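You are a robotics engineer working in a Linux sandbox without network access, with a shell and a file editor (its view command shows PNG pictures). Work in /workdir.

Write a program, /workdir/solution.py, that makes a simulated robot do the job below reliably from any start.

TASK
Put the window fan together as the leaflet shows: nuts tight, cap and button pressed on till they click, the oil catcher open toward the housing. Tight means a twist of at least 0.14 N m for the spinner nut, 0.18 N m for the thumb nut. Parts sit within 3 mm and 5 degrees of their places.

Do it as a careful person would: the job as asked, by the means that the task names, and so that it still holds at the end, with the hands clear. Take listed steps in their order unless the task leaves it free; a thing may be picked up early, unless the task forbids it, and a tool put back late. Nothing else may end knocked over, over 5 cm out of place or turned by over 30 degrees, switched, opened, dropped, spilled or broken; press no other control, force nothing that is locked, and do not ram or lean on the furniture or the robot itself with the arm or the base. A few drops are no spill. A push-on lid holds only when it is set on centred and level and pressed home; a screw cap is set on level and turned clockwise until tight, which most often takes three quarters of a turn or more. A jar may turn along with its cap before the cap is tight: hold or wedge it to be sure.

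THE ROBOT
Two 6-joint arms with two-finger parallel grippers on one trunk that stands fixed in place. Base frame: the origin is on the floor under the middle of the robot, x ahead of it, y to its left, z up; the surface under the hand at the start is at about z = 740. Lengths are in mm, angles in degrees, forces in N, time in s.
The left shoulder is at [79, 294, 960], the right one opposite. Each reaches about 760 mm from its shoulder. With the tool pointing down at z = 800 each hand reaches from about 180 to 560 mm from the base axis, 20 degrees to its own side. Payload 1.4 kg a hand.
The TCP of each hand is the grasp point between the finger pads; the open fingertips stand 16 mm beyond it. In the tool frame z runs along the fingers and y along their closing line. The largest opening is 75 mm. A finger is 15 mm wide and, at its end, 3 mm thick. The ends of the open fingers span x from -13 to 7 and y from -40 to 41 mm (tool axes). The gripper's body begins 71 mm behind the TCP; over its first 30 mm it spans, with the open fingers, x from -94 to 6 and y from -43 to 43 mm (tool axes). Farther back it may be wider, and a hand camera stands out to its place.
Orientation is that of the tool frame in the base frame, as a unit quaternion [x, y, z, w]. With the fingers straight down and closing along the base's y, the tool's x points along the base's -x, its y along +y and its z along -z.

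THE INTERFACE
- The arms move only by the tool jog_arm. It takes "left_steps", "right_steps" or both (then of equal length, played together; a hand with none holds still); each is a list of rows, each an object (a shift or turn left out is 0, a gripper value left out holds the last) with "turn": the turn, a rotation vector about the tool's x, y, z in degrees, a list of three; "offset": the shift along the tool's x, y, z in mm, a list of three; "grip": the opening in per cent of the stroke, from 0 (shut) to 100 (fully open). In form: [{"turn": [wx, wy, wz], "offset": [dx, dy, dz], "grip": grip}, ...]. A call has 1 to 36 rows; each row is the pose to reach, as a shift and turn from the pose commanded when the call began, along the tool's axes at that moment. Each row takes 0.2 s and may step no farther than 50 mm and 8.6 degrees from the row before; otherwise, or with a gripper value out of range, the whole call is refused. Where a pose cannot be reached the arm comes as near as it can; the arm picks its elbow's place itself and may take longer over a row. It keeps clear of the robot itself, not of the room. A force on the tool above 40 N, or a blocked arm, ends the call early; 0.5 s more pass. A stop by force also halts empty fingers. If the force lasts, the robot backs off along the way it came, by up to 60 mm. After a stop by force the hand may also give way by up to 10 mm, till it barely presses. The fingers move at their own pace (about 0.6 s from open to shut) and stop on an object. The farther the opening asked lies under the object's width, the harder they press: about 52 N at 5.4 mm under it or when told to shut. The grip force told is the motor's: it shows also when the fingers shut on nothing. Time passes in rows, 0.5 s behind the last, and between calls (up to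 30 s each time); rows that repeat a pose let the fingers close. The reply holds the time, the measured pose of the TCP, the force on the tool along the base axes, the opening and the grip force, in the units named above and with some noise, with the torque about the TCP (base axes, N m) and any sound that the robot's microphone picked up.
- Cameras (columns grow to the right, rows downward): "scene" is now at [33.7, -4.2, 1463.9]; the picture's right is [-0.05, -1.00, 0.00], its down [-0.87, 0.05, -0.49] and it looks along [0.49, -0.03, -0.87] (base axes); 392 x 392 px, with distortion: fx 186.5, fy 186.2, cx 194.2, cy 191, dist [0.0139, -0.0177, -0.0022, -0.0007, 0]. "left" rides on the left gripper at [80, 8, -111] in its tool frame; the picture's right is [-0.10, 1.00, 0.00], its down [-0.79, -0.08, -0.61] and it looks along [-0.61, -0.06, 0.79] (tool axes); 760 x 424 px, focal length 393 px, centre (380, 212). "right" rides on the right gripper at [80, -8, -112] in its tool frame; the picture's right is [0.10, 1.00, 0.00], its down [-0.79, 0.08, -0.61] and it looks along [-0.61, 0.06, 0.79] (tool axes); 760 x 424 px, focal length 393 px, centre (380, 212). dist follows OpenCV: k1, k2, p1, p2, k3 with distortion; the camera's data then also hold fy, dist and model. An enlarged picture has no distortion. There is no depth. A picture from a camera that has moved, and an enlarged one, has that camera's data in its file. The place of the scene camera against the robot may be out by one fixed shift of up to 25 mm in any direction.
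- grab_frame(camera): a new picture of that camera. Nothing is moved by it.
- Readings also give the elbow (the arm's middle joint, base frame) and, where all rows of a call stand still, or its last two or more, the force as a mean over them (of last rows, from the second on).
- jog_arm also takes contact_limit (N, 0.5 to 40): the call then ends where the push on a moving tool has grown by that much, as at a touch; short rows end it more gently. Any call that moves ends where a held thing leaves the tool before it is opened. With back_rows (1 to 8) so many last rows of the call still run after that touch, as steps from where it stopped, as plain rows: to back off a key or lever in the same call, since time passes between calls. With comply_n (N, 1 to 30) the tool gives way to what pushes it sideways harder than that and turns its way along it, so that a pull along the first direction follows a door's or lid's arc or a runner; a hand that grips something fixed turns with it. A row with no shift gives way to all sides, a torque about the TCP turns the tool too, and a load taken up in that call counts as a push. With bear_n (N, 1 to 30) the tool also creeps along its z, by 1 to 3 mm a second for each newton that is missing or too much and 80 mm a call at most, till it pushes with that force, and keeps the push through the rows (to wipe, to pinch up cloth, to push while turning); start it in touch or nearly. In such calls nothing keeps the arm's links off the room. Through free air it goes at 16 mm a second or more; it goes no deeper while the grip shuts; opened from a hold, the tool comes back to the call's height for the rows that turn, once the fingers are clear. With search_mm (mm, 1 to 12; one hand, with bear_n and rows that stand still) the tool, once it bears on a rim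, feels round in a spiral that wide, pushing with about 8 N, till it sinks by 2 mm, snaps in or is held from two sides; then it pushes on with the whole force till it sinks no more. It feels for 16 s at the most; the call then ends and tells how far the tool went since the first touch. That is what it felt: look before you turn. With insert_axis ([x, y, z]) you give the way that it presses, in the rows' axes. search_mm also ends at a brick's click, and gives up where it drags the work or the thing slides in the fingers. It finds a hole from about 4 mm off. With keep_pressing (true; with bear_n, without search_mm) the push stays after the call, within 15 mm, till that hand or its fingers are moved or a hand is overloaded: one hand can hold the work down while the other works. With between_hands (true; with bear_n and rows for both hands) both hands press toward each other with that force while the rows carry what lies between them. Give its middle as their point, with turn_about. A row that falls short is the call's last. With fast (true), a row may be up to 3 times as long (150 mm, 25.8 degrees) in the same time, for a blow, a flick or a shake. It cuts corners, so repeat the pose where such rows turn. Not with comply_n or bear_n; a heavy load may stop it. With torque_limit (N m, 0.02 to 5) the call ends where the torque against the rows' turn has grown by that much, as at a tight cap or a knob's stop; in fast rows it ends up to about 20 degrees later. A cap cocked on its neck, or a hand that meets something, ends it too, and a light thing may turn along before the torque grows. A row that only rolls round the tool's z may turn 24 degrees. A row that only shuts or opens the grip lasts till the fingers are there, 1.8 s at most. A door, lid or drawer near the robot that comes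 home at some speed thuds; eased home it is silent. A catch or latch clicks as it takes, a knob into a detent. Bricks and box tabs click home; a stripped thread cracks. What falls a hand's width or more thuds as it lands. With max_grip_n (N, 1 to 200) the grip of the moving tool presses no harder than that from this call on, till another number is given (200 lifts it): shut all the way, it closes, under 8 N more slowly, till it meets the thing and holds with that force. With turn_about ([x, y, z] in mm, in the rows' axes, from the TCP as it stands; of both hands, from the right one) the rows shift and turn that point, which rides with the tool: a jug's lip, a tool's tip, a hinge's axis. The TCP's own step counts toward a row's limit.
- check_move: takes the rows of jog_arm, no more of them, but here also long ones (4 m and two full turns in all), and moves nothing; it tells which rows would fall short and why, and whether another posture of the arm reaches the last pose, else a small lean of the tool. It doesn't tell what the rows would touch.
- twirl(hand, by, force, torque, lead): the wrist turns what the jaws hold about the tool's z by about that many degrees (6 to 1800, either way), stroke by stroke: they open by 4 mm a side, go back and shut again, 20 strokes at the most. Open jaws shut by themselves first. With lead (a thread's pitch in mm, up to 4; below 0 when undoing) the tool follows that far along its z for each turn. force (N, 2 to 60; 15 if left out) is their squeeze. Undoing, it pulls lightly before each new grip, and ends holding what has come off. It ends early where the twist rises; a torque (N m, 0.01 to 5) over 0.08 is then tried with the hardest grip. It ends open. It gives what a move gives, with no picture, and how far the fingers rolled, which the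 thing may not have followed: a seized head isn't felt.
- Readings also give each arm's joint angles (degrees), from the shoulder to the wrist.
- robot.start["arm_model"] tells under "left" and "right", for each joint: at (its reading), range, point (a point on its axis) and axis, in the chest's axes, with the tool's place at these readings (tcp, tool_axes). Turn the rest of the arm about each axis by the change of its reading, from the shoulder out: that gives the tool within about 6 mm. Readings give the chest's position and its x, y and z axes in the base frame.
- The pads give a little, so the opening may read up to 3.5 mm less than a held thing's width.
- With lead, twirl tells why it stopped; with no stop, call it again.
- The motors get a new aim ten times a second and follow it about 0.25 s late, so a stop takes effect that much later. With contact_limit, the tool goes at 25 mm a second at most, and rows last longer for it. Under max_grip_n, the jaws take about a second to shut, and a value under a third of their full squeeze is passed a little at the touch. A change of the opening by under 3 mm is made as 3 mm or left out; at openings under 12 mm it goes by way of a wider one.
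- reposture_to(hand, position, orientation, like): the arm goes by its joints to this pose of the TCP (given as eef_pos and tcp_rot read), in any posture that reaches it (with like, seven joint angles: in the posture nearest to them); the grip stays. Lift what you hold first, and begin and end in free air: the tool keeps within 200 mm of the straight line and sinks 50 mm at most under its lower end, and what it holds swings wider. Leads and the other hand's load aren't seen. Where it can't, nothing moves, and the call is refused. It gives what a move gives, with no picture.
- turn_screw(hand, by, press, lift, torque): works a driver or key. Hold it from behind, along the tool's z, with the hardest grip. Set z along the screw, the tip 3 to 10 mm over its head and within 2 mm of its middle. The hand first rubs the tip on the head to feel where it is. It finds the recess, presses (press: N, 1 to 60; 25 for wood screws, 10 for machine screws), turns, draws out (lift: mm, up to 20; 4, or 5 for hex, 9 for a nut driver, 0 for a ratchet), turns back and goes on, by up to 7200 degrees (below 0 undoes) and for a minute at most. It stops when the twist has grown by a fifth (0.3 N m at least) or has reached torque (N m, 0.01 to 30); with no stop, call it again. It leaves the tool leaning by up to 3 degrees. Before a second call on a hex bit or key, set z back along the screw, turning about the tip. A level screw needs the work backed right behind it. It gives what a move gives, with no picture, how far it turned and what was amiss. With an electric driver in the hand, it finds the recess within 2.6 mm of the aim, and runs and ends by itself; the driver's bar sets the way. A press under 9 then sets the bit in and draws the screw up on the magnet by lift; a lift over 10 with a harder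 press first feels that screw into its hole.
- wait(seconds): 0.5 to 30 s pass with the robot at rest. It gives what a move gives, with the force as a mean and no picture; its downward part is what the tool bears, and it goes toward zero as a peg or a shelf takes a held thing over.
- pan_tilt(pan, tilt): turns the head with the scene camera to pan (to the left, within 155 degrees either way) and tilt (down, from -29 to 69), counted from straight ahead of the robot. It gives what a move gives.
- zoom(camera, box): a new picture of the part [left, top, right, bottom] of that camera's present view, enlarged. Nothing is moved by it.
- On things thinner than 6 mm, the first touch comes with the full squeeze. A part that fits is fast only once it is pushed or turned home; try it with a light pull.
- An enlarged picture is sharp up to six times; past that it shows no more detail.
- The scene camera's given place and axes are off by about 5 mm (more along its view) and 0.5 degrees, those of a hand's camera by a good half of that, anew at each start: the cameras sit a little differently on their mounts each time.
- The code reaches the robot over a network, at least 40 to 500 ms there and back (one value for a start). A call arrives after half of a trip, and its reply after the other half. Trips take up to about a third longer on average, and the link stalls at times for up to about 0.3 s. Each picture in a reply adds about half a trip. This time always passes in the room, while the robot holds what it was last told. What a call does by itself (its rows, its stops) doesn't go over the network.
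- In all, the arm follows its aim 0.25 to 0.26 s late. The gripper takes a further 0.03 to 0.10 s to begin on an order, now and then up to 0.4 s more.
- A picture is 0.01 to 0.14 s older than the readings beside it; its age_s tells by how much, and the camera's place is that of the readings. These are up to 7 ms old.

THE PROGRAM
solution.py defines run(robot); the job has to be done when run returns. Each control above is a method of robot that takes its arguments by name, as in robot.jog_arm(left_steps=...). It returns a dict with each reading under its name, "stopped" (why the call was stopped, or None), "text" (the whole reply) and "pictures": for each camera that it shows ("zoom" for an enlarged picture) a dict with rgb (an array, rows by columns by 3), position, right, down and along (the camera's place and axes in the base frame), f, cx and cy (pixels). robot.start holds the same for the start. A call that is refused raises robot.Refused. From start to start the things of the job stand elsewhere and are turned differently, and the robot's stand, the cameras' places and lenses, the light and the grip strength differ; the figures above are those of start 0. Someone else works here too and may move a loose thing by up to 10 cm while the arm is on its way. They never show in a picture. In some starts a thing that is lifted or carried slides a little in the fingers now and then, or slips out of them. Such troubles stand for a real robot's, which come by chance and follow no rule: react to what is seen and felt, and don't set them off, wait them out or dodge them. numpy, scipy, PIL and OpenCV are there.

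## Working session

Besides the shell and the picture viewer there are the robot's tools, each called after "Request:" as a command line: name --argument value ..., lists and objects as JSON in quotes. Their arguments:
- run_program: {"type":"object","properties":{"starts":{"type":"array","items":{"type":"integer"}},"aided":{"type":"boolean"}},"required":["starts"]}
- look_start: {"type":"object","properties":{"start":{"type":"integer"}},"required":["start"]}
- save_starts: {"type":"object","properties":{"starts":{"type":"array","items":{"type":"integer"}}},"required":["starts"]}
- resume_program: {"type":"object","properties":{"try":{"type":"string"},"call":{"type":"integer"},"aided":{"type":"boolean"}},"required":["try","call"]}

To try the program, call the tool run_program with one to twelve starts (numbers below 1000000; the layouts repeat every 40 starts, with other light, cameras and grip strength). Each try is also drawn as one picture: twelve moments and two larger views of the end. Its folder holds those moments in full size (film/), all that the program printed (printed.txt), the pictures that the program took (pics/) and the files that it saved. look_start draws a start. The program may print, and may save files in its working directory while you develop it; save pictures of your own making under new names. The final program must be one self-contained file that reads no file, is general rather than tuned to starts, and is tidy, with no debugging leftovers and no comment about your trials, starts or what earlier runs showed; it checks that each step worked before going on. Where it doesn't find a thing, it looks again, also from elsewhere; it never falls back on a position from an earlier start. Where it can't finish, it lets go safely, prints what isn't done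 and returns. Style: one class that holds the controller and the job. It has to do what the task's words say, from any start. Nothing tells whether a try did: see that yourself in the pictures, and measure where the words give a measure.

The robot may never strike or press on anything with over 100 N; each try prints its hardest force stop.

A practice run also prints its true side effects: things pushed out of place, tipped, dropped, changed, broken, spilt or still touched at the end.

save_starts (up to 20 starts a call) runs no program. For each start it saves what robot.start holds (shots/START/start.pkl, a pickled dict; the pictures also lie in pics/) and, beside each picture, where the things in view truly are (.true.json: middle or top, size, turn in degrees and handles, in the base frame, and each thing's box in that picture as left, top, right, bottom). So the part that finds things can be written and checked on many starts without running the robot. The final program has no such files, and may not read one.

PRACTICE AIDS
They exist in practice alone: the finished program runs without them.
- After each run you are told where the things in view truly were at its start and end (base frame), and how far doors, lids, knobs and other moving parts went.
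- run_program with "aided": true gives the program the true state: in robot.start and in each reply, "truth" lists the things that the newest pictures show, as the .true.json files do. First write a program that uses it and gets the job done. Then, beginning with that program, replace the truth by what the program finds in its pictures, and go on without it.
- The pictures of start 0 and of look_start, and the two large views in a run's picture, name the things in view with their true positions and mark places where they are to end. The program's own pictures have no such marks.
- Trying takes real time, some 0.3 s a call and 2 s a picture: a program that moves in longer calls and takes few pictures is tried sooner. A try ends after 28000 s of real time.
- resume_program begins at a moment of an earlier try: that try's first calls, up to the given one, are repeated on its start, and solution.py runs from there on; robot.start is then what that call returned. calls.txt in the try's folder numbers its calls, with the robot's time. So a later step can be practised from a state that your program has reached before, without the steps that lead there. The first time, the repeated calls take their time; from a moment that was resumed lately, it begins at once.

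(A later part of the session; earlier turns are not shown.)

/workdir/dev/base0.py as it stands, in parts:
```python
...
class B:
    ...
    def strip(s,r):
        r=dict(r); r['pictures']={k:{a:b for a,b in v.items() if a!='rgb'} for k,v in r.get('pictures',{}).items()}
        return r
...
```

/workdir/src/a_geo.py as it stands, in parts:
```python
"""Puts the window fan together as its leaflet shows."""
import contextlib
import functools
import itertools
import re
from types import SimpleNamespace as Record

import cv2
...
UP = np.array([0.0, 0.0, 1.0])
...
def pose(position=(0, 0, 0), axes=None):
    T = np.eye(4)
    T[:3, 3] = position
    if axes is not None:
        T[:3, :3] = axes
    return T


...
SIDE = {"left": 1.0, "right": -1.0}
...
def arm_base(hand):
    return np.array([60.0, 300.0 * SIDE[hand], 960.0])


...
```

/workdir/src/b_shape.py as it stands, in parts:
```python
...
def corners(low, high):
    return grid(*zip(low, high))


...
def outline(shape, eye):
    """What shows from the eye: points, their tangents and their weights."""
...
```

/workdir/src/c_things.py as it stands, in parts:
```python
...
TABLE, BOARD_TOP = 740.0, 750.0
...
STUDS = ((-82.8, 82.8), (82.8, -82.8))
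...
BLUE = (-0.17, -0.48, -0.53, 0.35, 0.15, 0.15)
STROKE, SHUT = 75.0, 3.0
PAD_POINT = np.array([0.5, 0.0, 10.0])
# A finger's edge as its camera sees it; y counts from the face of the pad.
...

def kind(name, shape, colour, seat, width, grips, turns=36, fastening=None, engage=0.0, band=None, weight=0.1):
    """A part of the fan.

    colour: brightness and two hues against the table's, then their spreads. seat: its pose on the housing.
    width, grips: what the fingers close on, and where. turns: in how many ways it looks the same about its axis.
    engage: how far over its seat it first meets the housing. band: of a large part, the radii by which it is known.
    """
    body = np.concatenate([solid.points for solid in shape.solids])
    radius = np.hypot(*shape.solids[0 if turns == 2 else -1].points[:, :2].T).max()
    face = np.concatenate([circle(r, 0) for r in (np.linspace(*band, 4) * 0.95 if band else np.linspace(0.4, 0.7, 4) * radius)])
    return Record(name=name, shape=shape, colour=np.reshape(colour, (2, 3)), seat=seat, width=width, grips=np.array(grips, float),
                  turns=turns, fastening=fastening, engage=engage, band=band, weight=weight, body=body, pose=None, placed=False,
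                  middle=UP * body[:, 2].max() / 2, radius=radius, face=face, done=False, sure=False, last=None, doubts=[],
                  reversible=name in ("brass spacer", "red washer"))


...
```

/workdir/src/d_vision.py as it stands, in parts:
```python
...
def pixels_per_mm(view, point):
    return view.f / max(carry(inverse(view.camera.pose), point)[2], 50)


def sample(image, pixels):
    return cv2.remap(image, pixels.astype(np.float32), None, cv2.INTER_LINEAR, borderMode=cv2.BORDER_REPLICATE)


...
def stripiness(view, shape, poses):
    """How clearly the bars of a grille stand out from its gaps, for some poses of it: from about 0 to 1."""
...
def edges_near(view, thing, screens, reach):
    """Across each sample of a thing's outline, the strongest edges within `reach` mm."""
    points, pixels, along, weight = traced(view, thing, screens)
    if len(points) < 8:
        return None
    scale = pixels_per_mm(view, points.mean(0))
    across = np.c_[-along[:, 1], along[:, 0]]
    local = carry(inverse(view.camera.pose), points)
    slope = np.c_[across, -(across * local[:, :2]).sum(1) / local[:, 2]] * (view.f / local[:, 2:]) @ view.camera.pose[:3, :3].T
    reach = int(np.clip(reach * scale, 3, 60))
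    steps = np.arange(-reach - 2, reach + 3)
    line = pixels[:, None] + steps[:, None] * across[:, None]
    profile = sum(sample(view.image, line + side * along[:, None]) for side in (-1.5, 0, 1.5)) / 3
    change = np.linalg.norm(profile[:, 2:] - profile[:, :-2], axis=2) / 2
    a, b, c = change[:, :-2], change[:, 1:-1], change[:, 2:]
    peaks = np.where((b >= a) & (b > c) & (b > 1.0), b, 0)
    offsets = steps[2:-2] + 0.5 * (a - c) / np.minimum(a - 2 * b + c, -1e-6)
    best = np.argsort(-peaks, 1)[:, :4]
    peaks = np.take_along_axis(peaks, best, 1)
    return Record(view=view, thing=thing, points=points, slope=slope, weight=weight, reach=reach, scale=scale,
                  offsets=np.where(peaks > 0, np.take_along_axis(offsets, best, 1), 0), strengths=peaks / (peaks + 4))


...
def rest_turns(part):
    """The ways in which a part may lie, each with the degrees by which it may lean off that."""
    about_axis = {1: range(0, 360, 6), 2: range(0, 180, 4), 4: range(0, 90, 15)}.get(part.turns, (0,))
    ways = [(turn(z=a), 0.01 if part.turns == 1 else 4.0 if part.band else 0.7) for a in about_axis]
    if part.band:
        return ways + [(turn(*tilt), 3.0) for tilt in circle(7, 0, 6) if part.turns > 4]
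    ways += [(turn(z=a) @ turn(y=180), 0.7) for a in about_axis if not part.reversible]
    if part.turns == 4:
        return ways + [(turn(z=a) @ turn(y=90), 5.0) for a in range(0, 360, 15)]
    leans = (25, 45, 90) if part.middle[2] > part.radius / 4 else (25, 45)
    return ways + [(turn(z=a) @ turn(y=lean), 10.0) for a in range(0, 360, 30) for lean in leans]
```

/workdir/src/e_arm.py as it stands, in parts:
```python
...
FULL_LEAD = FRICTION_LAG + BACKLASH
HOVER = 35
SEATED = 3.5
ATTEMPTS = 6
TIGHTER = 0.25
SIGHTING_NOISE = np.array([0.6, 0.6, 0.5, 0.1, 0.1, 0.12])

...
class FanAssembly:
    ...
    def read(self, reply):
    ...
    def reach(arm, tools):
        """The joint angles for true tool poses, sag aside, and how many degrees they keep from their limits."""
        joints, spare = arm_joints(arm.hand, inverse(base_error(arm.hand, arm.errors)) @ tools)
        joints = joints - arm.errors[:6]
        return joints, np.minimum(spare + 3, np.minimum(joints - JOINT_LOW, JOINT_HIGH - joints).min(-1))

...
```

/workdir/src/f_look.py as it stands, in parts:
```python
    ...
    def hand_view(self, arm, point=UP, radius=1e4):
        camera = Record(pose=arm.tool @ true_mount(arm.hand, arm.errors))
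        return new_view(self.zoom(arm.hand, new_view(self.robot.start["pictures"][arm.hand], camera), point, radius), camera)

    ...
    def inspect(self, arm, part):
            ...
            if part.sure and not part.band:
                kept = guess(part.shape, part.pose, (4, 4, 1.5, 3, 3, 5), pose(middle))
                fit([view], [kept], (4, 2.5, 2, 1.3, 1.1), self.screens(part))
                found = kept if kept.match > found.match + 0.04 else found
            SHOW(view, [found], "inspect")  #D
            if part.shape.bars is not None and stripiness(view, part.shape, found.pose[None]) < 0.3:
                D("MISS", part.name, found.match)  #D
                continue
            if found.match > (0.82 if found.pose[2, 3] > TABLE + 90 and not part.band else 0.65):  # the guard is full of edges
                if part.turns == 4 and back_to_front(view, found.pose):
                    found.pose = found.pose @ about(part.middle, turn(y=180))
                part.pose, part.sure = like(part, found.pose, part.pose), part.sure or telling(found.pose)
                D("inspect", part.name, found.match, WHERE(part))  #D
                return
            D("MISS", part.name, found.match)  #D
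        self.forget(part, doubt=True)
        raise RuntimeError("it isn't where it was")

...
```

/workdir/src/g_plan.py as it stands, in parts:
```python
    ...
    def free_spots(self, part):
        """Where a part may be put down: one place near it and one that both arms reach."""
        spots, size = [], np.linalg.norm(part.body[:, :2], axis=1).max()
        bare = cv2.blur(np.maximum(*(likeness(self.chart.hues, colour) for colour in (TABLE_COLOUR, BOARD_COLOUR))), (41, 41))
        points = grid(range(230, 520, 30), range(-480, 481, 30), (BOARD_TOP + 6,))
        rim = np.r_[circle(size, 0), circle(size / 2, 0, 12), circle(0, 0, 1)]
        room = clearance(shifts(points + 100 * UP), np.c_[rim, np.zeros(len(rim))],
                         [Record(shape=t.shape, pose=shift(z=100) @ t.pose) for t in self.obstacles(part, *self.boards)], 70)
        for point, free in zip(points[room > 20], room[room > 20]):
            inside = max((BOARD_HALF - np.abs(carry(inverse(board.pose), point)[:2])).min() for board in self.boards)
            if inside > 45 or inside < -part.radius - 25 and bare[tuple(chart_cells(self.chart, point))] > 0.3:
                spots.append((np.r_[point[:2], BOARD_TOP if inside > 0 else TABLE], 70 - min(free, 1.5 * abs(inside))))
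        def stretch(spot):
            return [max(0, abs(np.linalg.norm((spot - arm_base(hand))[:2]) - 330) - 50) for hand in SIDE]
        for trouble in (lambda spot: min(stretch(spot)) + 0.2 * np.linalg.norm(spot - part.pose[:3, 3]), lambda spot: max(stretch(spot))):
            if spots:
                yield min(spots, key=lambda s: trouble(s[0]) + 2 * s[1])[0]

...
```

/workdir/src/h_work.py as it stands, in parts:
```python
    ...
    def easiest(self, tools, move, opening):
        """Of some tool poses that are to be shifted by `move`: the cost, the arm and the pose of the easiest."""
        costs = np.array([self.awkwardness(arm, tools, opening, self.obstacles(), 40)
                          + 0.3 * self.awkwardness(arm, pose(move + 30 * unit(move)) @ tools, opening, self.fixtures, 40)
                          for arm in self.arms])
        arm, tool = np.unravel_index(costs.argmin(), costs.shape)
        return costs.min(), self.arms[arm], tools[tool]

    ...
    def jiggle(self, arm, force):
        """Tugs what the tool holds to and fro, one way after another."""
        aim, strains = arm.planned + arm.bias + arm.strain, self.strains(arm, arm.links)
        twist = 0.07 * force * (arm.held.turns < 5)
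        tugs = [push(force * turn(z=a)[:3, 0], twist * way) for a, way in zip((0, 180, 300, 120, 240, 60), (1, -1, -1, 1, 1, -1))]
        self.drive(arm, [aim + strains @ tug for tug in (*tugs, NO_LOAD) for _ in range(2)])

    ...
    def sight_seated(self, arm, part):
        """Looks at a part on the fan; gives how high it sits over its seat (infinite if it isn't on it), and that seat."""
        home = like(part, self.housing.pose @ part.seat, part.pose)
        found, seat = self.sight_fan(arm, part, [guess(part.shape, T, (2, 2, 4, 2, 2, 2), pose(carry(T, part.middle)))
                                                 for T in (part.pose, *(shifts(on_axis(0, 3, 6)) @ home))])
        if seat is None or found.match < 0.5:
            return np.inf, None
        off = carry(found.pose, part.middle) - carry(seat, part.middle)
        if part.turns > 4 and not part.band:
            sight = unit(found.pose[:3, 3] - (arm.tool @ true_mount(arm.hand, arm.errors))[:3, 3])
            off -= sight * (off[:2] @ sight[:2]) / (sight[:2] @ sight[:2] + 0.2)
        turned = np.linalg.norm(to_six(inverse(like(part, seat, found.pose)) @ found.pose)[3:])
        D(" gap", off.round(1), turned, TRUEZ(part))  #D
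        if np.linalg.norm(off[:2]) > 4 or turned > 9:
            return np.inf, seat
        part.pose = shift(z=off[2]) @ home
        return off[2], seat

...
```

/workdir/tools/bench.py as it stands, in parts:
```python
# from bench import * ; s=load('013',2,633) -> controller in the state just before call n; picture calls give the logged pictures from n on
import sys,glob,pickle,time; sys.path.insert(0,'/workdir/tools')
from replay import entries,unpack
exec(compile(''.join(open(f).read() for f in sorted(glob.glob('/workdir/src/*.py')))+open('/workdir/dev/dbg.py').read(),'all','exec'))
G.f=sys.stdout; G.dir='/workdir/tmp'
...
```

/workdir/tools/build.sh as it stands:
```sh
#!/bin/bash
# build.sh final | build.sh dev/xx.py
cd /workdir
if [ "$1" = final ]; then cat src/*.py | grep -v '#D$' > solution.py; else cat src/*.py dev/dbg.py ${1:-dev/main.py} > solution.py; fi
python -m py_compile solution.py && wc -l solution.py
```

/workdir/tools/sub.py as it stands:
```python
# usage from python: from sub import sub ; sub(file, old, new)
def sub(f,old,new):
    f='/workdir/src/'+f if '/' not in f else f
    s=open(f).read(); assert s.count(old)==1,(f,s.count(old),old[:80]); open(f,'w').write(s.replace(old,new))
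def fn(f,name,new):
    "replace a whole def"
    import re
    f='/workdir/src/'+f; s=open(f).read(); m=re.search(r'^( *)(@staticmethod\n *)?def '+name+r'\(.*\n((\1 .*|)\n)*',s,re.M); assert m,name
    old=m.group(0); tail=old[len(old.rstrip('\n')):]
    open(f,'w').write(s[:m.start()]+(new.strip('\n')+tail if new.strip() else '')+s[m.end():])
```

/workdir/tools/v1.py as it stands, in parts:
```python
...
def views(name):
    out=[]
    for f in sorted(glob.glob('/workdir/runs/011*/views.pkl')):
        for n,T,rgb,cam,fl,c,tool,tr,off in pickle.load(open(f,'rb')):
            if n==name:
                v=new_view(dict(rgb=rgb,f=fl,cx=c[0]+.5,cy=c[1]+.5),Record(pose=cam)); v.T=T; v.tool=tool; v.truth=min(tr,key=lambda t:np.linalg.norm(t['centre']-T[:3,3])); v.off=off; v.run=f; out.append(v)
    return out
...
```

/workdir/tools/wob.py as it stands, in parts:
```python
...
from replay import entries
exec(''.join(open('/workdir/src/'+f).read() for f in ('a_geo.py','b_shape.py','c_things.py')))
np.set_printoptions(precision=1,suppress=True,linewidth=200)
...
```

```bash
cd /workdir && python3 - <<'E'
import sys; sys.path.insert(0,'/workdir/tools')
from sub import *
fn('a_geo.py','swing','')
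sub('d_vision.py','reach=reach, scale=scale,','reach=reach,')
sub('d_vision.py','''    scale = pixels_per_mm(view, points.mean(0))
''','')
sub('d_vision.py','np.clip(reach * scale, 3, 60)','np.clip(reach * pixels_per_mm(view, points.mean(0)), 3, 60)')
E
tools/build.sh final; python3 -c "import black" ; python3 -c "import yapf"; which ruff autopep8; grep -v '#D$' -n src/*.py | awk -F: '{l=$0; sub(/^[^:]*:[^:]*:/,"",l); if (length(l)>128) print $0}' | sed 's#src/##' | wc -l;  grep -v '#D$' -n src/*.py | awk -F: '{l=$0; sub(/^[^:]*:[^:]*:/,"",l); if (length(l)>130) print $0}' | sed 's#src/##'
```

```text
1993 solution.py
42
c_things.py:41:                 grid((20, 45), (0,), (-108,), (15,)), grid((80,), (-8, 8), (-112,), (14,)), np.c_[camera, np.full(len(camera), 3)]]
c_things.py:74:    shape.bars = np.concatenate([carry(turn(z=7.5), circle(r - gap, 39.9)) for gap in (0, 3.5) for r in np.linspace(25.9, 88.6, 10)])
c_things.py:96:    return [(4.5, 2), (4.5, 1, 0, 0.3), (5.5, 0), (radius, 0), (radius, height), (5.5, height, 0, 0.5), (4.5, height - 1, 0, 0.5), (4.5, 2)]
c_things.py:148:        kind("spinner nut", spinner, (0.38, 0, -0.01, 0.14, 0.07, 0.08), shift(z=67.5), 31, on_axis(9, 11, 13), fastening=0.14, engage=14),
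d_vision.py:150:        thing.support = sum(term.weight @ (term.scores - 0.2) for term in own) + 200 * stripiness(views[0], thing.shape, thing.pose[None])[0]
d_vision.py:246:    roundness = sum(cv2.filter2D(chart.edges[..., k], -1, rim * wave(bearing) / rim.sum()) for k, wave in enumerate((np.cos, np.sin)))
e_arm.py:30:                            bias=np.zeros(6), strain=np.zeros(6), mishaps=[], aim_known=True, held=None, grasp=None) for hand in SIDE]
e_arm.py:36:        trunk = add_solid(new_shape(), np.concatenate([corners((-200, -430, 700), (x, 430, z)) for x, z in ((180, 870), (168, 888))]))
e_arm.py:77:        """The links' angles for a tool pose. A stretched arm sways, so the elbow stays bent and the tool leans out a little more."""
e_arm.py:168:        require(np.linalg.norm(carry(arm.tool, PAD_POINT) - carry(goal, PAD_POINT)) < upright + 6, "the hand doesn't get to its place")
e_arm.py:188:        for offsets in ([], [30 * UP], [70 * UP], [40 * UP, 80 * UP + pull], [120 * UP], [70 * UP, 120 * UP + pull], [90 * UP, 180 * UP + pull]):
f_look.py:14:        gain = (sample(cv2.blur(view.rgb, (5, 5)), pixels) + 1) / (sample(whole.rgb, (pixels - view.centre) * whole.f / view.f + whole.centre) + 1)
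f_look.py:24:        grippers = [Record(shape=gripper_shape(round(arm.held.width if arm.held else arm.opening)), pose=arm.tool) for arm in self.arms]
f_look.py:35:        gaps = clearance(shifts((probes[:, None] + heights[:, None] * UP).reshape(-1, 3)), np.zeros((1, 4)), self.boards + self.fan(part))
f_look.py:80:        tiles = [self.scene_view(np.r_[xy, BOARD_TOP], 0.272 * carry(inverse(self.scene.pose), np.r_[xy, BOARD_TOP])[2]) for xy in TILES]
f_look.py:103:        doubts = sum(np.linalg.norm(point - doubt) < 30 for doubt in part.doubts) + (ahead > 165 or abs(aside) > 480 or point[0] < 200)
f_look.py:159:        free = (spare > 14) & (joints[:, 1:3] > (-22, 42)).all(1) & (clearance(tools, gripper_balls(STROKE), self.obstacles(), 40) > 38)
f_look.py:169:                     + np.linalg.norm(sights, axis=1) / 100 + np.abs(joints[:, [0, 4, 5]]).sum(1) / 150 + self.wariness(arm, tools))
f_look.py:238:        """The held part as it is thought to sit, and slid or tilted in the fingers. A small one keeps its distance from the camera."""
f_look.py:263:        """Sees a part and the fan together. Gives the best of some guesses of the part, and its seat as this arm sees it or None."""
f_look.py:266:        views = [self.hand_view(arm)] + [self.hand_view(arm, (mouth + middle) / 2, part.radius + 24) for _ in range(not part.band)]
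f_look.py:321:        self.housing.pose, self.boards = housing.pose, [Record(shape=shape, pose=board.pose, home=board.pose, middle=UP) for board in boards]
f_look.py:358:        arm.mount = arm.errors[12:].copy(), np.array([0.6, 0.6, 0.6, 0.25, 0.25, 0.25] if fingers.match > 0.6 else ERROR_SPREAD[12:])
f_look.py:379:        options = [guess(o.shape, best_move(view, o, moves, span[-1] / 4, screens)[0] @ o.pose, (15, 15, 15, 4, 4, 4)) for o in options]
f_look.py:409:            rows = [s.weights @ to_six(inverse(s.truly) @ true_tool(arm.hand, s.bent, errors) @ mount @ s.seen) for s in arm.sightings]
g_plan.py:63:        for trouble in (lambda spot: min(stretch(spot)) + 0.2 * np.linalg.norm(spot - part.pose[:3, 3]), lambda spot: max(stretch(spot))):
g_plan.py:85:            best = min([best, *(((start.cost + drop.cost).min() + own, drop) for drop, own in zip(drops, rest))], key=lambda b: b[0])
g_plan.py:92:        return Record(arm=self.arms[way[0]], grasp=inverse(part.pose) @ start.tools[way], end=best[1].tools[way], seated=best[1].seated)
h_work.py:68:                cost, arm, tool = self.easiest(pose(point - 22 * way + 9.5 * UP) @ tips[np.abs(tips[:, :3, 1] @ out) > 0.85], way * length, SHUT)
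h_work.py:99:                         if self.station(part, pose(step * unit((base - part.pose[:3, 3]) * (1, 1, 0))) @ part.pose).cost.min() < 4.6)
h_work.py:251:        mouth = np.c_[STUDS, (37, 37)] if part.turns == 2 else corners((-25, -25, 0), (25, 25, 26)) if part.turns == 4 else np.zeros((1, 3))
h_work.py:257:        for offset in carry(turn(z=heading(goal[:3, 1])), ((0, 0, 0), (0, 0, 0), (0, 2.5, 0), (0, -2.5, 0), (2, 0, 0), (-2, 0, 0), (0, 5, 0), (0, -5, 0))):
h_work.py:349:                free = self.follow(arm, [self.links_for(arm, rise @ stroke[k]) for k in batch], BEARING, fast=True, torque_limit=0.2)
i_job.py:92:            print(f"Not done: {', '.join(part.name for part in self.parts if not part.done)}. With the first of these, {trouble}.")Traceback (most recent call last):
  File "<string>", line 1, in <module>
    import black
ModuleNotFoundError: No module named 'black'
Traceback (most recent call last):
  File "<string>", line 1, in <module>
    import yapf
ModuleNotFoundError: No module named 'yapf'
which: no ruff in (/usr/local/sbin:/usr/local/bin:/usr/sbin:/usr/bin:/sbin:/bin)
which: no autopep8 in (/usr/local/sbin:/usr/local/bin:/usr/sbin:/usr/bin:/sbin:/bin)
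```

```bash
cd /workdir && cp -r src old/src_prewrap && python3 - <<'E'
import sys,re,glob; sys.path.insert(0,'/workdir/tools')
from sub import *
for f in glob.glob('/workdir/src/*.py'):
    s=open(f).read()
    s=re.sub(r'turns (==|!=) 4\b',r'turns \1 SQUARE',s); s=re.sub(r'turns == 2\b','turns == EARED',s); s=re.sub(r'turns == 1\b','turns == LOPSIDED',s)
    s=s.replace('turns > 4','turns == ROUND').replace('turns < 5','turns != ROUND').replace('turns=36','turns=ROUND').replace('turns=4','turns=SQUARE').replace('turns=2','turns=EARED').replace('turns=1','turns=LOPSIDED')
    open(f,'w').write(s)
sub('d_vision.py','{1: range(0, 360, 6), 2: range(0, 180, 4), 4: range(0, 90, 15)}.get(part.turns, (0,))','{LOPSIDED: range(0, 360, 6), EARED: range(0, 180, 4), SQUARE: range(0, 90, 15), ROUND: (0,)}[part.turns]')
sub('c_things.py','STROKE, SHUT = 75.0, 3.0\n','LOPSIDED, EARED, SQUARE, ROUND = 1, 2, 4, 36  # the symmetry of the housing, the guard, the oil catcher and the rest\nSTROKE, SHUT = 75.0, 3.0\n')
sub('a_geo.py','"""Puts the window fan together as its leaflet shows."""','''"""Puts the window fan together as its leaflet shows.

The scene camera finds the housing and the parts by colour and outline. Each arm learns its own errors by looking at
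the housing, which is then drawn within reach. One part after another is looked at closely, taken up, measured in the
fingers, aimed at its seat with the hand's camera and lowered onto it. Nuts are turned till the wrist feels them tight,
cap and button are pressed till a click is heard, and every part is seen on its seat before the next one is taken.
"""''')
sub('e_arm.py','''HOVER = 35
SEATED = 3.5
ATTEMPTS = 6
TIGHTER = 0.25
''','''HOVER = 35  # mm over a grasp, from where the hand looks at the part
SEATED = 3.5  # mm that a fitted part may seem to lie over its seat
ATTEMPTS = 6  # troubles after which a step is given up
TIGHTER = 0.25  # N m beyond what the task asks, as the joints' friction blurs the torque
''')
sub('e_arm.py','''"""The links' angles for a tool pose. A stretched arm sways, so the elbow stays bent and the tool leans out a little more."""''','''"""The links' angles for a tool pose. A stretched arm sways, so the elbow stays bent and the tool leans out."""''')
sub('f_look.py','''"""The held part as it is thought to sit, and slid or tilted in the fingers. A small one keeps its distance from the camera."""''','''"""The held part as it is thought to sit, and slid or tilted. A small one stays as far from the camera."""''')
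sub('f_look.py','''"""Sees a part and the fan together. Gives the best of some guesses of the part, and its seat as this arm sees it or None."""''','''"""Sees a part and the fan together; gives the best guess of the part, and its seat as seen or None."""''')
sub('f_look.py','''        views = [self.hand_view(arm)] + [self.hand_view(arm, (mouth + middle) / 2, part.radius + 24) for _ in range(not part.band)]
''','''        views = [self.hand_view(arm)]
        if not part.band:
            views.append(self.hand_view(arm, (mouth + middle) / 2, part.radius + 24))
''')
sub('f_look.py','''        gain = (sample(cv2.blur(view.rgb, (5, 5)), pixels) + 1) / (sample(whole.rgb, (pixels - view.centre) * whole.f / view.f + whole.centre) + 1)
''','''        in_whole = (pixels - view.centre) * whole.f / view.f + whole.centre
        gain = (sample(cv2.blur(view.rgb, (5, 5)), pixels) + 1) / (sample(whole.rgb, in_whole) + 1)
''')
sub('f_look.py','''        self.housing.pose, self.boards = housing.pose, [Record''','''        self.housing.pose = housing.pose
        self.boards = [Record''')
sub('f_look.py','''            if found.match > (0.82 if found.pose[2, 3] > TABLE + 90 and not part.band else 0.65):  # the guard is full of edges
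''','''            on_grille = found.pose[2, 3] > TABLE + 90 and not part.band
            if found.match > (0.82 if on_grille else 0.65):
''')
sub('f_look.py','''        doubts = sum(np.linalg.norm(point - doubt) < 30 for doubt in part.doubts) + (ahead > 165 or abs(aside) > 480 or point[0] < 200)
''','''        outlying = ahead > 165 or abs(aside) > 480 or point[0] < 200
        doubts = sum(np.linalg.norm(point - doubt) < 30 for doubt in part.doubts) + outlying
''')
sub('d_vision.py','''for term in own) + 200 * stripiness(''','''for term in own)
        thing.support += 200 * stripiness(''')
sub('h_work.py','''        mouth = np.c_[STUDS, (37, 37)] if part.turns == EARED else corners((-25, -25, 0), (25, 25, 26)) if part.turns == SQUARE else np.zeros((1, 3))
''','''        mouth = {EARED: np.c_[STUDS, (37, 37)], SQUARE: part.body, ROUND: np.zeros((1, 3))}[part.turns]
''')
sub('h_work.py','''((0, 0, 0), (0, 0, 0), (0, 2.5, 0), (0, -2.5, 0), (2, 0, 0), (-2, 0, 0), (0, 5, 0), (0, -5, 0))):''','''AIMS):''')
sub('e_arm.py','SIGHTING_NOISE =','AIMS = ((0, 0, 0), (0, 0, 0), (0, 2.5, 0), (0, -2.5, 0), (2, 0, 0), (-2, 0, 0), (0, 5, 0), (0, -5, 0))  # about a seat\nSIGHTING_NOISE =')
sub('h_work.py','''                cost, arm, tool = self.easiest(pose(point - 22 * way + 9.5 * UP) @ tips[np.abs(tips[:, :3, 1] @ out) > 0.85], way * length, SHUT)
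''','''                tools = pose(point - 22 * way + 9.5 * UP) @ tips[np.abs(tips[:, :3, 1] @ out) > 0.85]
                cost, arm, tool = self.easiest(tools, way * length, SHUT)
''')
sub('i_job.py','''            print(f"Not done: {', '.join(part.name for part in self.parts if not part.done)}. With the first of these, {trouble}.")
''','''            left = ", ".join(part.name for part in self.parts if not part.done)
            print(f"Not done: {left}. With the first of these, {trouble}.")
''')
sub('g_plan.py','''70 - min(free, 1.5 * abs(inside))))
        def stretch(spot):
            return [max(0, abs(np.linalg.norm((spot - arm_base(hand))[:2]) - 330) - 50) for hand in SIDE]
''','''70 - min(free, 1.5 * abs(inside))))

        def stretch(spot):
            return [max(0, abs(np.linalg.norm((spot - arm_base(hand))[:2]) - 330) - 50) for hand in SIDE]

''')
E
cat > tools/wrap.py <<'E'
import tokenize,io,glob,sys
W=120
def once(s):
    L=s.split('\n'); toks=list(tokenize.generate_tokens(io.StringIO(s).readline)); stack=[]; C={}; prev=None; lam=0
    for t in toks:
        r,c=t.start; line=L[r-1] if r<=len(L) else ''
        if len(line)>W and not line.endswith('#D') and prev and prev.end[0]==r and line[c-1]==' ' and stack and t.type!=tokenize.COMMENT:
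            k={'for':0,'if':2,'else':3,'or':3,'and':4,'&':5,'+':6,'-':6,'*':8,'/':8,'@':9}.get(t.string)
            if prev.string==',': k=None if stack[-1][1] else 1
            ind=stack[-1][0]+1
            if k is not None and c-1<=W and ind+len(line)-c<=W and c-ind>10:
                C.setdefault(r,[]).append((10*len(stack)+k+(0.01*c if t.string in('for','if') else -0.01*c)+2*(len(line)-c<9),c,ind))
        if t.type==tokenize.OP and t.string in '([{': stack.append([c,False])
        elif t.type==tokenize.OP and t.string in ')]}': stack.pop()
        elif stack and t.string=='for': stack[-1][1]=True
        prev=t
    return L,C
for f in sorted(glob.glob('/workdir/src/*.py')):
    s=open(f).read(); L,C=once(s); out=[]
    for r,line in enumerate(L,1):
        if r in C:
            _,c,ind=min(C[r]); new=[line[:c-1],' '*ind+line[c:]]; out+=new
            print(f[13],r,new[0].strip()[-45:] if min(C[r])[0]<20 and 0 else new[0].strip(),'⏎',new[1].strip())
        else:
            out.append(line)
            if len(line)>W and not line.endswith('#D'): print(f[13],r,'LONG',len(line),line.strip())
    if len(sys.argv)>1: open(f,'w').write('\n'.join(out))
E
python3 tools/wrap.py
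```

```text
b 62 add_line(shape, *ends, axes[u] * (2 * i - 1), axes[v] * (2 * j - 1), rounding, ⏎ foot if ends[1, 2] == low[2] else 1.0)
b 147 if np.linalg.norm(poses[:, :3, 3] - carry(thing.pose, solid.middle), ⏎ axis=1).min(initial=1e9) > span + solid.radius:
c 14 FINGER_EDGE = np.array([(7, 21, -45), (7, 7.2, -12.1), (6.3, 2.8, 15.7), (6.3, 0, 15.7), (-4.1, 0, 15.7), ⏎ (-9.8, -0.4, 8),
c 23 FINGER_EDGE, [(7, 0, -63), (7, 27, -63), (-75, 0, -63)], [(-4.1, 2.8, 15.7), (7, 0, -12.1), ⏎ (-33, 7.2, -17)]))
c 36 rods = [(tip, tip), (heel, heel), (tip, heel), (tip, (3.6, 3.6, -12, 3.6)), ⏎ ((3.6, 3.6, -12, 3.6), (-4, 13, -56, 12)),
c 37 (heel, (-26, 3.6, -13, 3.6)), ((-26, 3.6, -13, 3.6), (-66, 10, -62, 10)), ⏎ ((0, 1.6, 12, 1.6), (-35, 11, -58, 11))]
c 42 grid((20, 45), (0,), (-108,), (15,)), grid((80,), (-8, 8), (-112,), (14,)), ⏎ np.c_[camera, np.full(len(camera), 3)]]
c 75 shape.bars = np.concatenate([carry(turn(z=7.5), circle(r - gap, 39.9)) ⏎ for gap in (0, 3.5) for r in np.linspace(25.9, 88.6, 10)])
c 97 return [(4.5, 2), (4.5, 1, 0, 0.3), (5.5, 0), (radius, 0), (radius, height), (5.5, height, 0, 0.5), ⏎ (4.5, height - 1, 0, 0.5), (4.5, 2)]
c 114 face = np.concatenate([circle(r, 0) ⏎ for r in (np.linspace(*band, 4) * 0.95 if band else np.linspace(0.4, 0.7, 4) * radius)])
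c 115 return Record(name=name, shape=shape, colour=np.reshape(colour, (2, 3)), seat=seat, width=width, ⏎ grips=np.array(grips, float),
c 116 turns=turns, fastening=fastening, engage=engage, band=band, weight=weight, body=body, pose=None, ⏎ placed=False,
c 117 middle=UP * body[:, 2].max() / 2, radius=radius, face=face, done=False, sure=False, last=None, ⏎ doubts=[],
c 126 housing = kind("housing", housing_shape(), (0.38, 0.02, 0.07, 0.1, 0.05, 0.05), np.eye(4), 0, (), turns=LOPSIDED, ⏎ band=(83, 110))
c 133 ring = round_shape(3.0, [(76.4, 30), (76.4, 0), (78, 0), (80, 36)], ⏎ [(79.8, 40), (79.8, 52), (76.4, 52), (76.4, 40)],
c 135 spinner = round_shape(1.2, [(4, 5), (4, 0), (15.85, 0), (15.85, 16.2), (11.3, 22.2, 0, 0.3), (0.5, 26, 0, 0), ⏎ (0, 26)])
c 142 kind("brass spacer", round_shape(1.0, bush(11, 12), bore=5.5), (-0.35, 0.24, 1.0, 0.3, 0.08, 0.22), ⏎ shift(z=20.5), 22,
c 147 kind("red washer", round_shape(1.0, bush(13, 5), bore=5.5), (-0.42, 0.86, 0.6, 0.3, 0.2, 0.2), ⏎ shift(z=62.5), 26,
c 149 kind("spinner nut", spinner, (0.38, 0, -0.01, 0.14, 0.07, 0.08), shift(z=67.5), 31, on_axis(9, 11, 13), ⏎ fastening=0.14, engage=14),
c 150 kind("fan guard", guard_shape(), (0.27, 0.01, 0.06, 0.16, 0.06, 0.07), shift(z=62), 40, on_axis(48, 50), ⏎ turns=EARED,
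c 152 *(kind("thumb nut", thumb_nut, (-0.95, 0, -0.03, 0.3, 0.08, 0.1), shift(*at, 102), 26, on_axis(9, 11, 13), ⏎ fastening=0.18,
c 157 kind("speed button", button, (-0.3, -0.02, -0.04, 0.18, 0.04, 0.05), shift(*BUTTON_PIN, 31), 24.5, ⏎ on_axis(9, 11, 13),
c 163 LONG 123 """Pushes on a board's edge under which a finger doesn't slide: the point, the way, the length and the board's move."""
d 97 slope = np.c_[across, -(across * local[:, :2]).sum(1) ⏎ / local[:, 2]] * (view.f / local[:, 2:]) @ view.camera.pose[:3, :3].T
d 155 LONG 122 """Edges alone don't tell one ring of a grille from the next: gives the guess near this one in which its bars show."""
d 159 moves = shifts(grid((0,), range(-4, 5), ⏎ range(-10, 11)))[:, None] @ np.array([turn(x=tilt) for tilt in range(-16, 17)])
d 188 LONG 125 """Brightness, redness and yellowness at some pixels, against those of the table. What is overexposed counts as white."""
d 228 return np.rint((at_height(chart.eye, points, CHART_CORNER[2]) - CHART_CORNER)[..., :2] ⏎ / CHART_STEP).astype(np.int32)
d 235 cv2.fillConvexPoly(mask, cv2.convexHull(chart_cells(chart, carry(thing.pose, ⏎ solid.points))[:, ::-1].copy()), 1)
d 247 roundness = sum(cv2.filter2D(chart.edges[..., k], -1, rim * wave(bearing) / rim.sum()) ⏎ for k, wave in enumerate((np.cos, np.sin)))
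d 259 about_axis = {LOPSIDED: range(0, 360, 6), EARED: range(0, 180, 4), SQUARE: range(0, 90, 15), ⏎ ROUND: (0,)}[part.turns]
e 31 bias=np.zeros(6), strain=np.zeros(6), mishaps=[], aim_known=True, held=None, grasp=None) ⏎ for hand in SIDE]
e 37 trunk = add_solid(new_shape(), np.concatenate([corners((-200, -430, 700), (x, 430, z)) ⏎ for x, z in ((180, 870), (168, 888))]))
e 56 arm.reading = pose(reply[arm.hand + "_eef_pos"], ⏎ Rotation.from_quat(reply[arm.hand + "_tcp_rot"]).as_matrix())
e 135 LONG 121 """Leads the links along a path, ahead of their friction, and ends up putting a load on what the tool touches."""
e 150 self.follow(arm, [self.links_for(arm, between(start, goal, (k + 1) / count)) for k in range(count)], ⏎ load, opening)
e 169 require(np.linalg.norm(carry(arm.tool, PAD_POINT) - carry(goal, PAD_POINT)) < upright + 6, ⏎ "the hand doesn't get to its place")
e 186 LONG 125 """Ever higher ways off a tool pose, each as the links' angles at its corners; far out, they also draw the arm in."""
e 189 for offsets in ([], [30 * UP], [70 * UP], [40 * UP, 80 * UP + pull], [120 * UP], [70 * UP, 120 * UP + pull], ⏎ [90 * UP, 180 * UP + pull]):
f 5 half = whole.size / whole.size[1] * np.clip(radius * pixels_per_mm(whole, point), whole.size[1] / 12, ⏎ whole.size[1] / 2)
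f 21 return new_view(self.zoom(arm.hand, new_view(self.robot.start["pictures"][arm.hand], camera), point, radius), ⏎ camera)
f 25 grippers = [Record(shape=gripper_shape(round(arm.held.width if arm.held else arm.opening)), pose=arm.tool) ⏎ for arm in self.arms]
f 36 gaps = clearance(shifts((probes[:, None] + heights[:, None] * UP).reshape(-1, 3)), np.zeros((1, 4)), ⏎ self.boards + self.fan(part))
f 68 outside = clearance(option.pose[None], np.pad(part.middle + part.face, ((0, 0), (0, 1))), ⏎ self.fan(part))[0] > -4
f 81 tiles = [self.scene_view(np.r_[xy, BOARD_TOP], 0.272 * carry(inverse(self.scene.pose), np.r_[xy, BOARD_TOP])[2]) ⏎ for xy in TILES]
f 114 return max((T @ turn(z=a) for a in range(0, 360, 90)), ⏎ key=lambda option: -option[:3, 1] @ np.r_[unit(outward), 3])
f 128 colour = (likeness(hues(view, project(view, face)[None])[0], part.colour) ⏎ * (1 - 0.7 * taken[tuple(cells.T)])).mean()
f 161 free = (spare > 14) & (joints[:, 1:3] > (-22, 42)).all(1) & (clearance(tools, gripper_balls(STROKE), ⏎ self.obstacles(), 40) > 38)
f 170 costs = (8 * self.hidden_share(arm, part, tools) ⏎ + 6 * np.abs(np.abs(unit(sights) @ part.pose[:3, 2]) - 0.75)
f 171 + np.linalg.norm(sights, axis=1) / 100 + np.abs(joints[:, [0, 4, 5]]).sum(1) / 150 ⏎ + self.wariness(arm, tools))
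f 180 LONG 129 """Seeks a part anew, less sure of its colour; also with the hands' cameras, where it last was and behind the housing."""
f 210 found = self.locate(view, part, [(move @ part.pose, 3.0) for move in flat_moves(reach, reach)], ⏎ reach / 2, 9)
f 244 return [guess(part.shape, move @ part.pose, (4, 0.7, 4 if part.band else 0.1, 2, 10, 2), frame) ⏎ for move in moves]
f 273 things = [self.housing, ⏎ *(other for other in self.parts if other.placed and other.turns == EARED and other is not part)]
f 280 *guesses, found = max(fits, key=lambda guesses: sum(g.support * g.match for g in guesses) ⏎ + 15 * (guesses is fits[0]))
f 298 LONG 124 """Finds something that lies flat on the table within `reach` of where it is thought to be; gives view and guess."""
f 300 options = [Record(shape=thing.shape, pose=thing.pose @ turn(z=a)) ⏎ for a in np.arange(-reach, reach + 1, 5) * 0.3]
f 301 ranked = sorted(((*best_move(view, o, flat_moves(reach, 3), 2.5, screens), o) for o in options), ⏎ key=lambda m: -m[1])
f 324 views, boards = zip(*(self.seek_flat(Record(shape=shape, pose=T, middle=UP), 175, 45) ⏎ for T in self.board_spots()))
f 364 arm.mount = arm.errors[12:].copy(), np.array([0.6, 0.6, 0.6, 0.25, 0.25, 0.25] if fingers.match > 0.6 ⏎ else ERROR_SPREAD[12:])
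f 368 LONG 122 """A tool pose from which the hand's camera sees the housing, in a posture unlike those used; and that posture."""
f 385 options = [guess(o.shape, best_move(view, o, moves, span[-1] / 4, screens)[0] @ o.pose, (15, 15, 15, 4, 4, 4)) ⏎ for o in options]
f 397 LONG 121 """Looks at the housing from one posture after another, till the arm's errors are fitted to `count` sightings."""
f 398 before, used = (self.housing.pose, list(arm.sightings), ⏎ arm.errors), [sighting.bent for sighting in arm.sightings]
f 415 rows = [s.weights @ to_six(inverse(s.truly) @ true_tool(arm.hand, s.bent, errors) @ mount @ s.seen) ⏎ for s in arm.sightings]
g 4 LONG 121 """A cost for each tool pose, reached from `rise` above: it grows with lean, and near joint limits and things."""
g 42 costs[np.isfinite(costs)] += 8 * self.hidden_share(arm, part, ⏎ shift(z=HOVER) @ tools[np.isfinite(costs)])
g 52 bare = cv2.blur(np.maximum(*(likeness(self.chart.hues, colour) for colour in (TABLE_COLOUR, BOARD_COLOUR))), ⏎ (41, 41))
g 56 [Record(shape=t.shape, pose=shift(z=100) @ t.pose) ⏎ for t in self.obstacles(part, *self.boards)], 70)
g 65 for trouble in (lambda spot: min(stretch(spot)) + 0.2 * np.linalg.norm(spot - part.pose[:3, 3]), ⏎ lambda spot: max(stretch(spot))):
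g 70 LONG 123 """The next carry of a part: to its seat or, to take it anew, to a free spot. Gives the arm and both tool poses."""
g 76 first, second = (on_side, flat ⏎ @ turn(x=180 * (part.pose[2, 2] < 0))) if part.turns == SQUARE else (flat, on_side)
g 87 best = min([best, *(((start.cost + drop.cost).min() + own, drop) for drop, own in zip(drops, rest))], ⏎ key=lambda b: b[0])
g 94 return Record(arm=self.arms[way[0]], grasp=inverse(part.pose) @ start.tools[way], end=best[1].tools[way], ⏎ seated=best[1].seated)
h 22 + 0.3 * self.awkwardness(arm, pose(move + 30 * unit(move)) @ tools, opening, ⏎ self.fixtures, 40)
h 37 hooks, pinches = hooks[clearance(hooks, gripper_balls(SHUT), [self.housing]) > 3], pose(middle + 66 ⏎ * UP) @ leans
h 63 tips = np.array([tool_down(yaw, tilt) @ pose(-PAD_POINT) ⏎ for yaw, tilt in grid(range(-120, 121, 15), range(0, 50, 10))])
h 98 if distance > 620 and (np.abs(place[:2]) < BOARD_HALF ⏎ + 10).all() and self.station(part, part.pose).cost.min() > 5.5:
h 100 if self.station(part, pose(step * unit((base - part.pose[:3, 3]) * (1, 1, 0))) ⏎ @ part.pose).cost.min() < 4.6)
h 199 tugs = [push(force * turn(z=a)[:3, 0], twist * way) ⏎ for a, way in zip((0, 180, 300, 120, 240, 60), (1, -1, -1, 1, 1, -1))]
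h 203 LONG 127 """Lowers a held part till it is `floor` mm over its seat, jiggling it where it catches; tells whether it got there."""
h 212 if not arm.held.fastening and len(forces) < 6 and height < max(floor + 3.5, ⏎ mouth / 4 * (len(forces) < 3)):
h 214 if not self.holds(arm) or len(forces) < (1 if height < mouth - 2.5 ⏎ else 4 if self.aside(arm, goal) < 2 else 6):
h 224 LONG 129 """Presses a held cap on its pin or sets a held nut on its thread; tells whether it is on, and hasn't slid off beside."""
h 269 LONG 123 """Looks at a part on the fan; gives how high it sits over its seat (infinite if it isn't on it), and that seat."""
h 287 LONG 123 """Sees that a part sits no more than `allowed` mm over its seat, if need be from elsewhere; gives gap and seat."""
h 291 if sights[-1][0] >= allowed and np.isfinite(self.awkwardness(arm, look[None], arm.opening, ⏎ self.obstacles(), 0)):
h 309 self.follow(arm, [self.links_for(arm, shift(z=self.height(arm, tool) - 2) @ tool)] * 4, ⏎ push(-force * UP))
h 350 free = self.follow(arm, [self.links_for(arm, rise @ stroke[k]) for k in batch], BEARING, fast=True, ⏎ torque_limit=0.2)
i 54 self.move(arm, shift(z=20 + part.engage * (arm.tool[2, 3] > arm.taken_at[2, 3] + 5)) @ arm.tool, ⏎ pace=5)
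```

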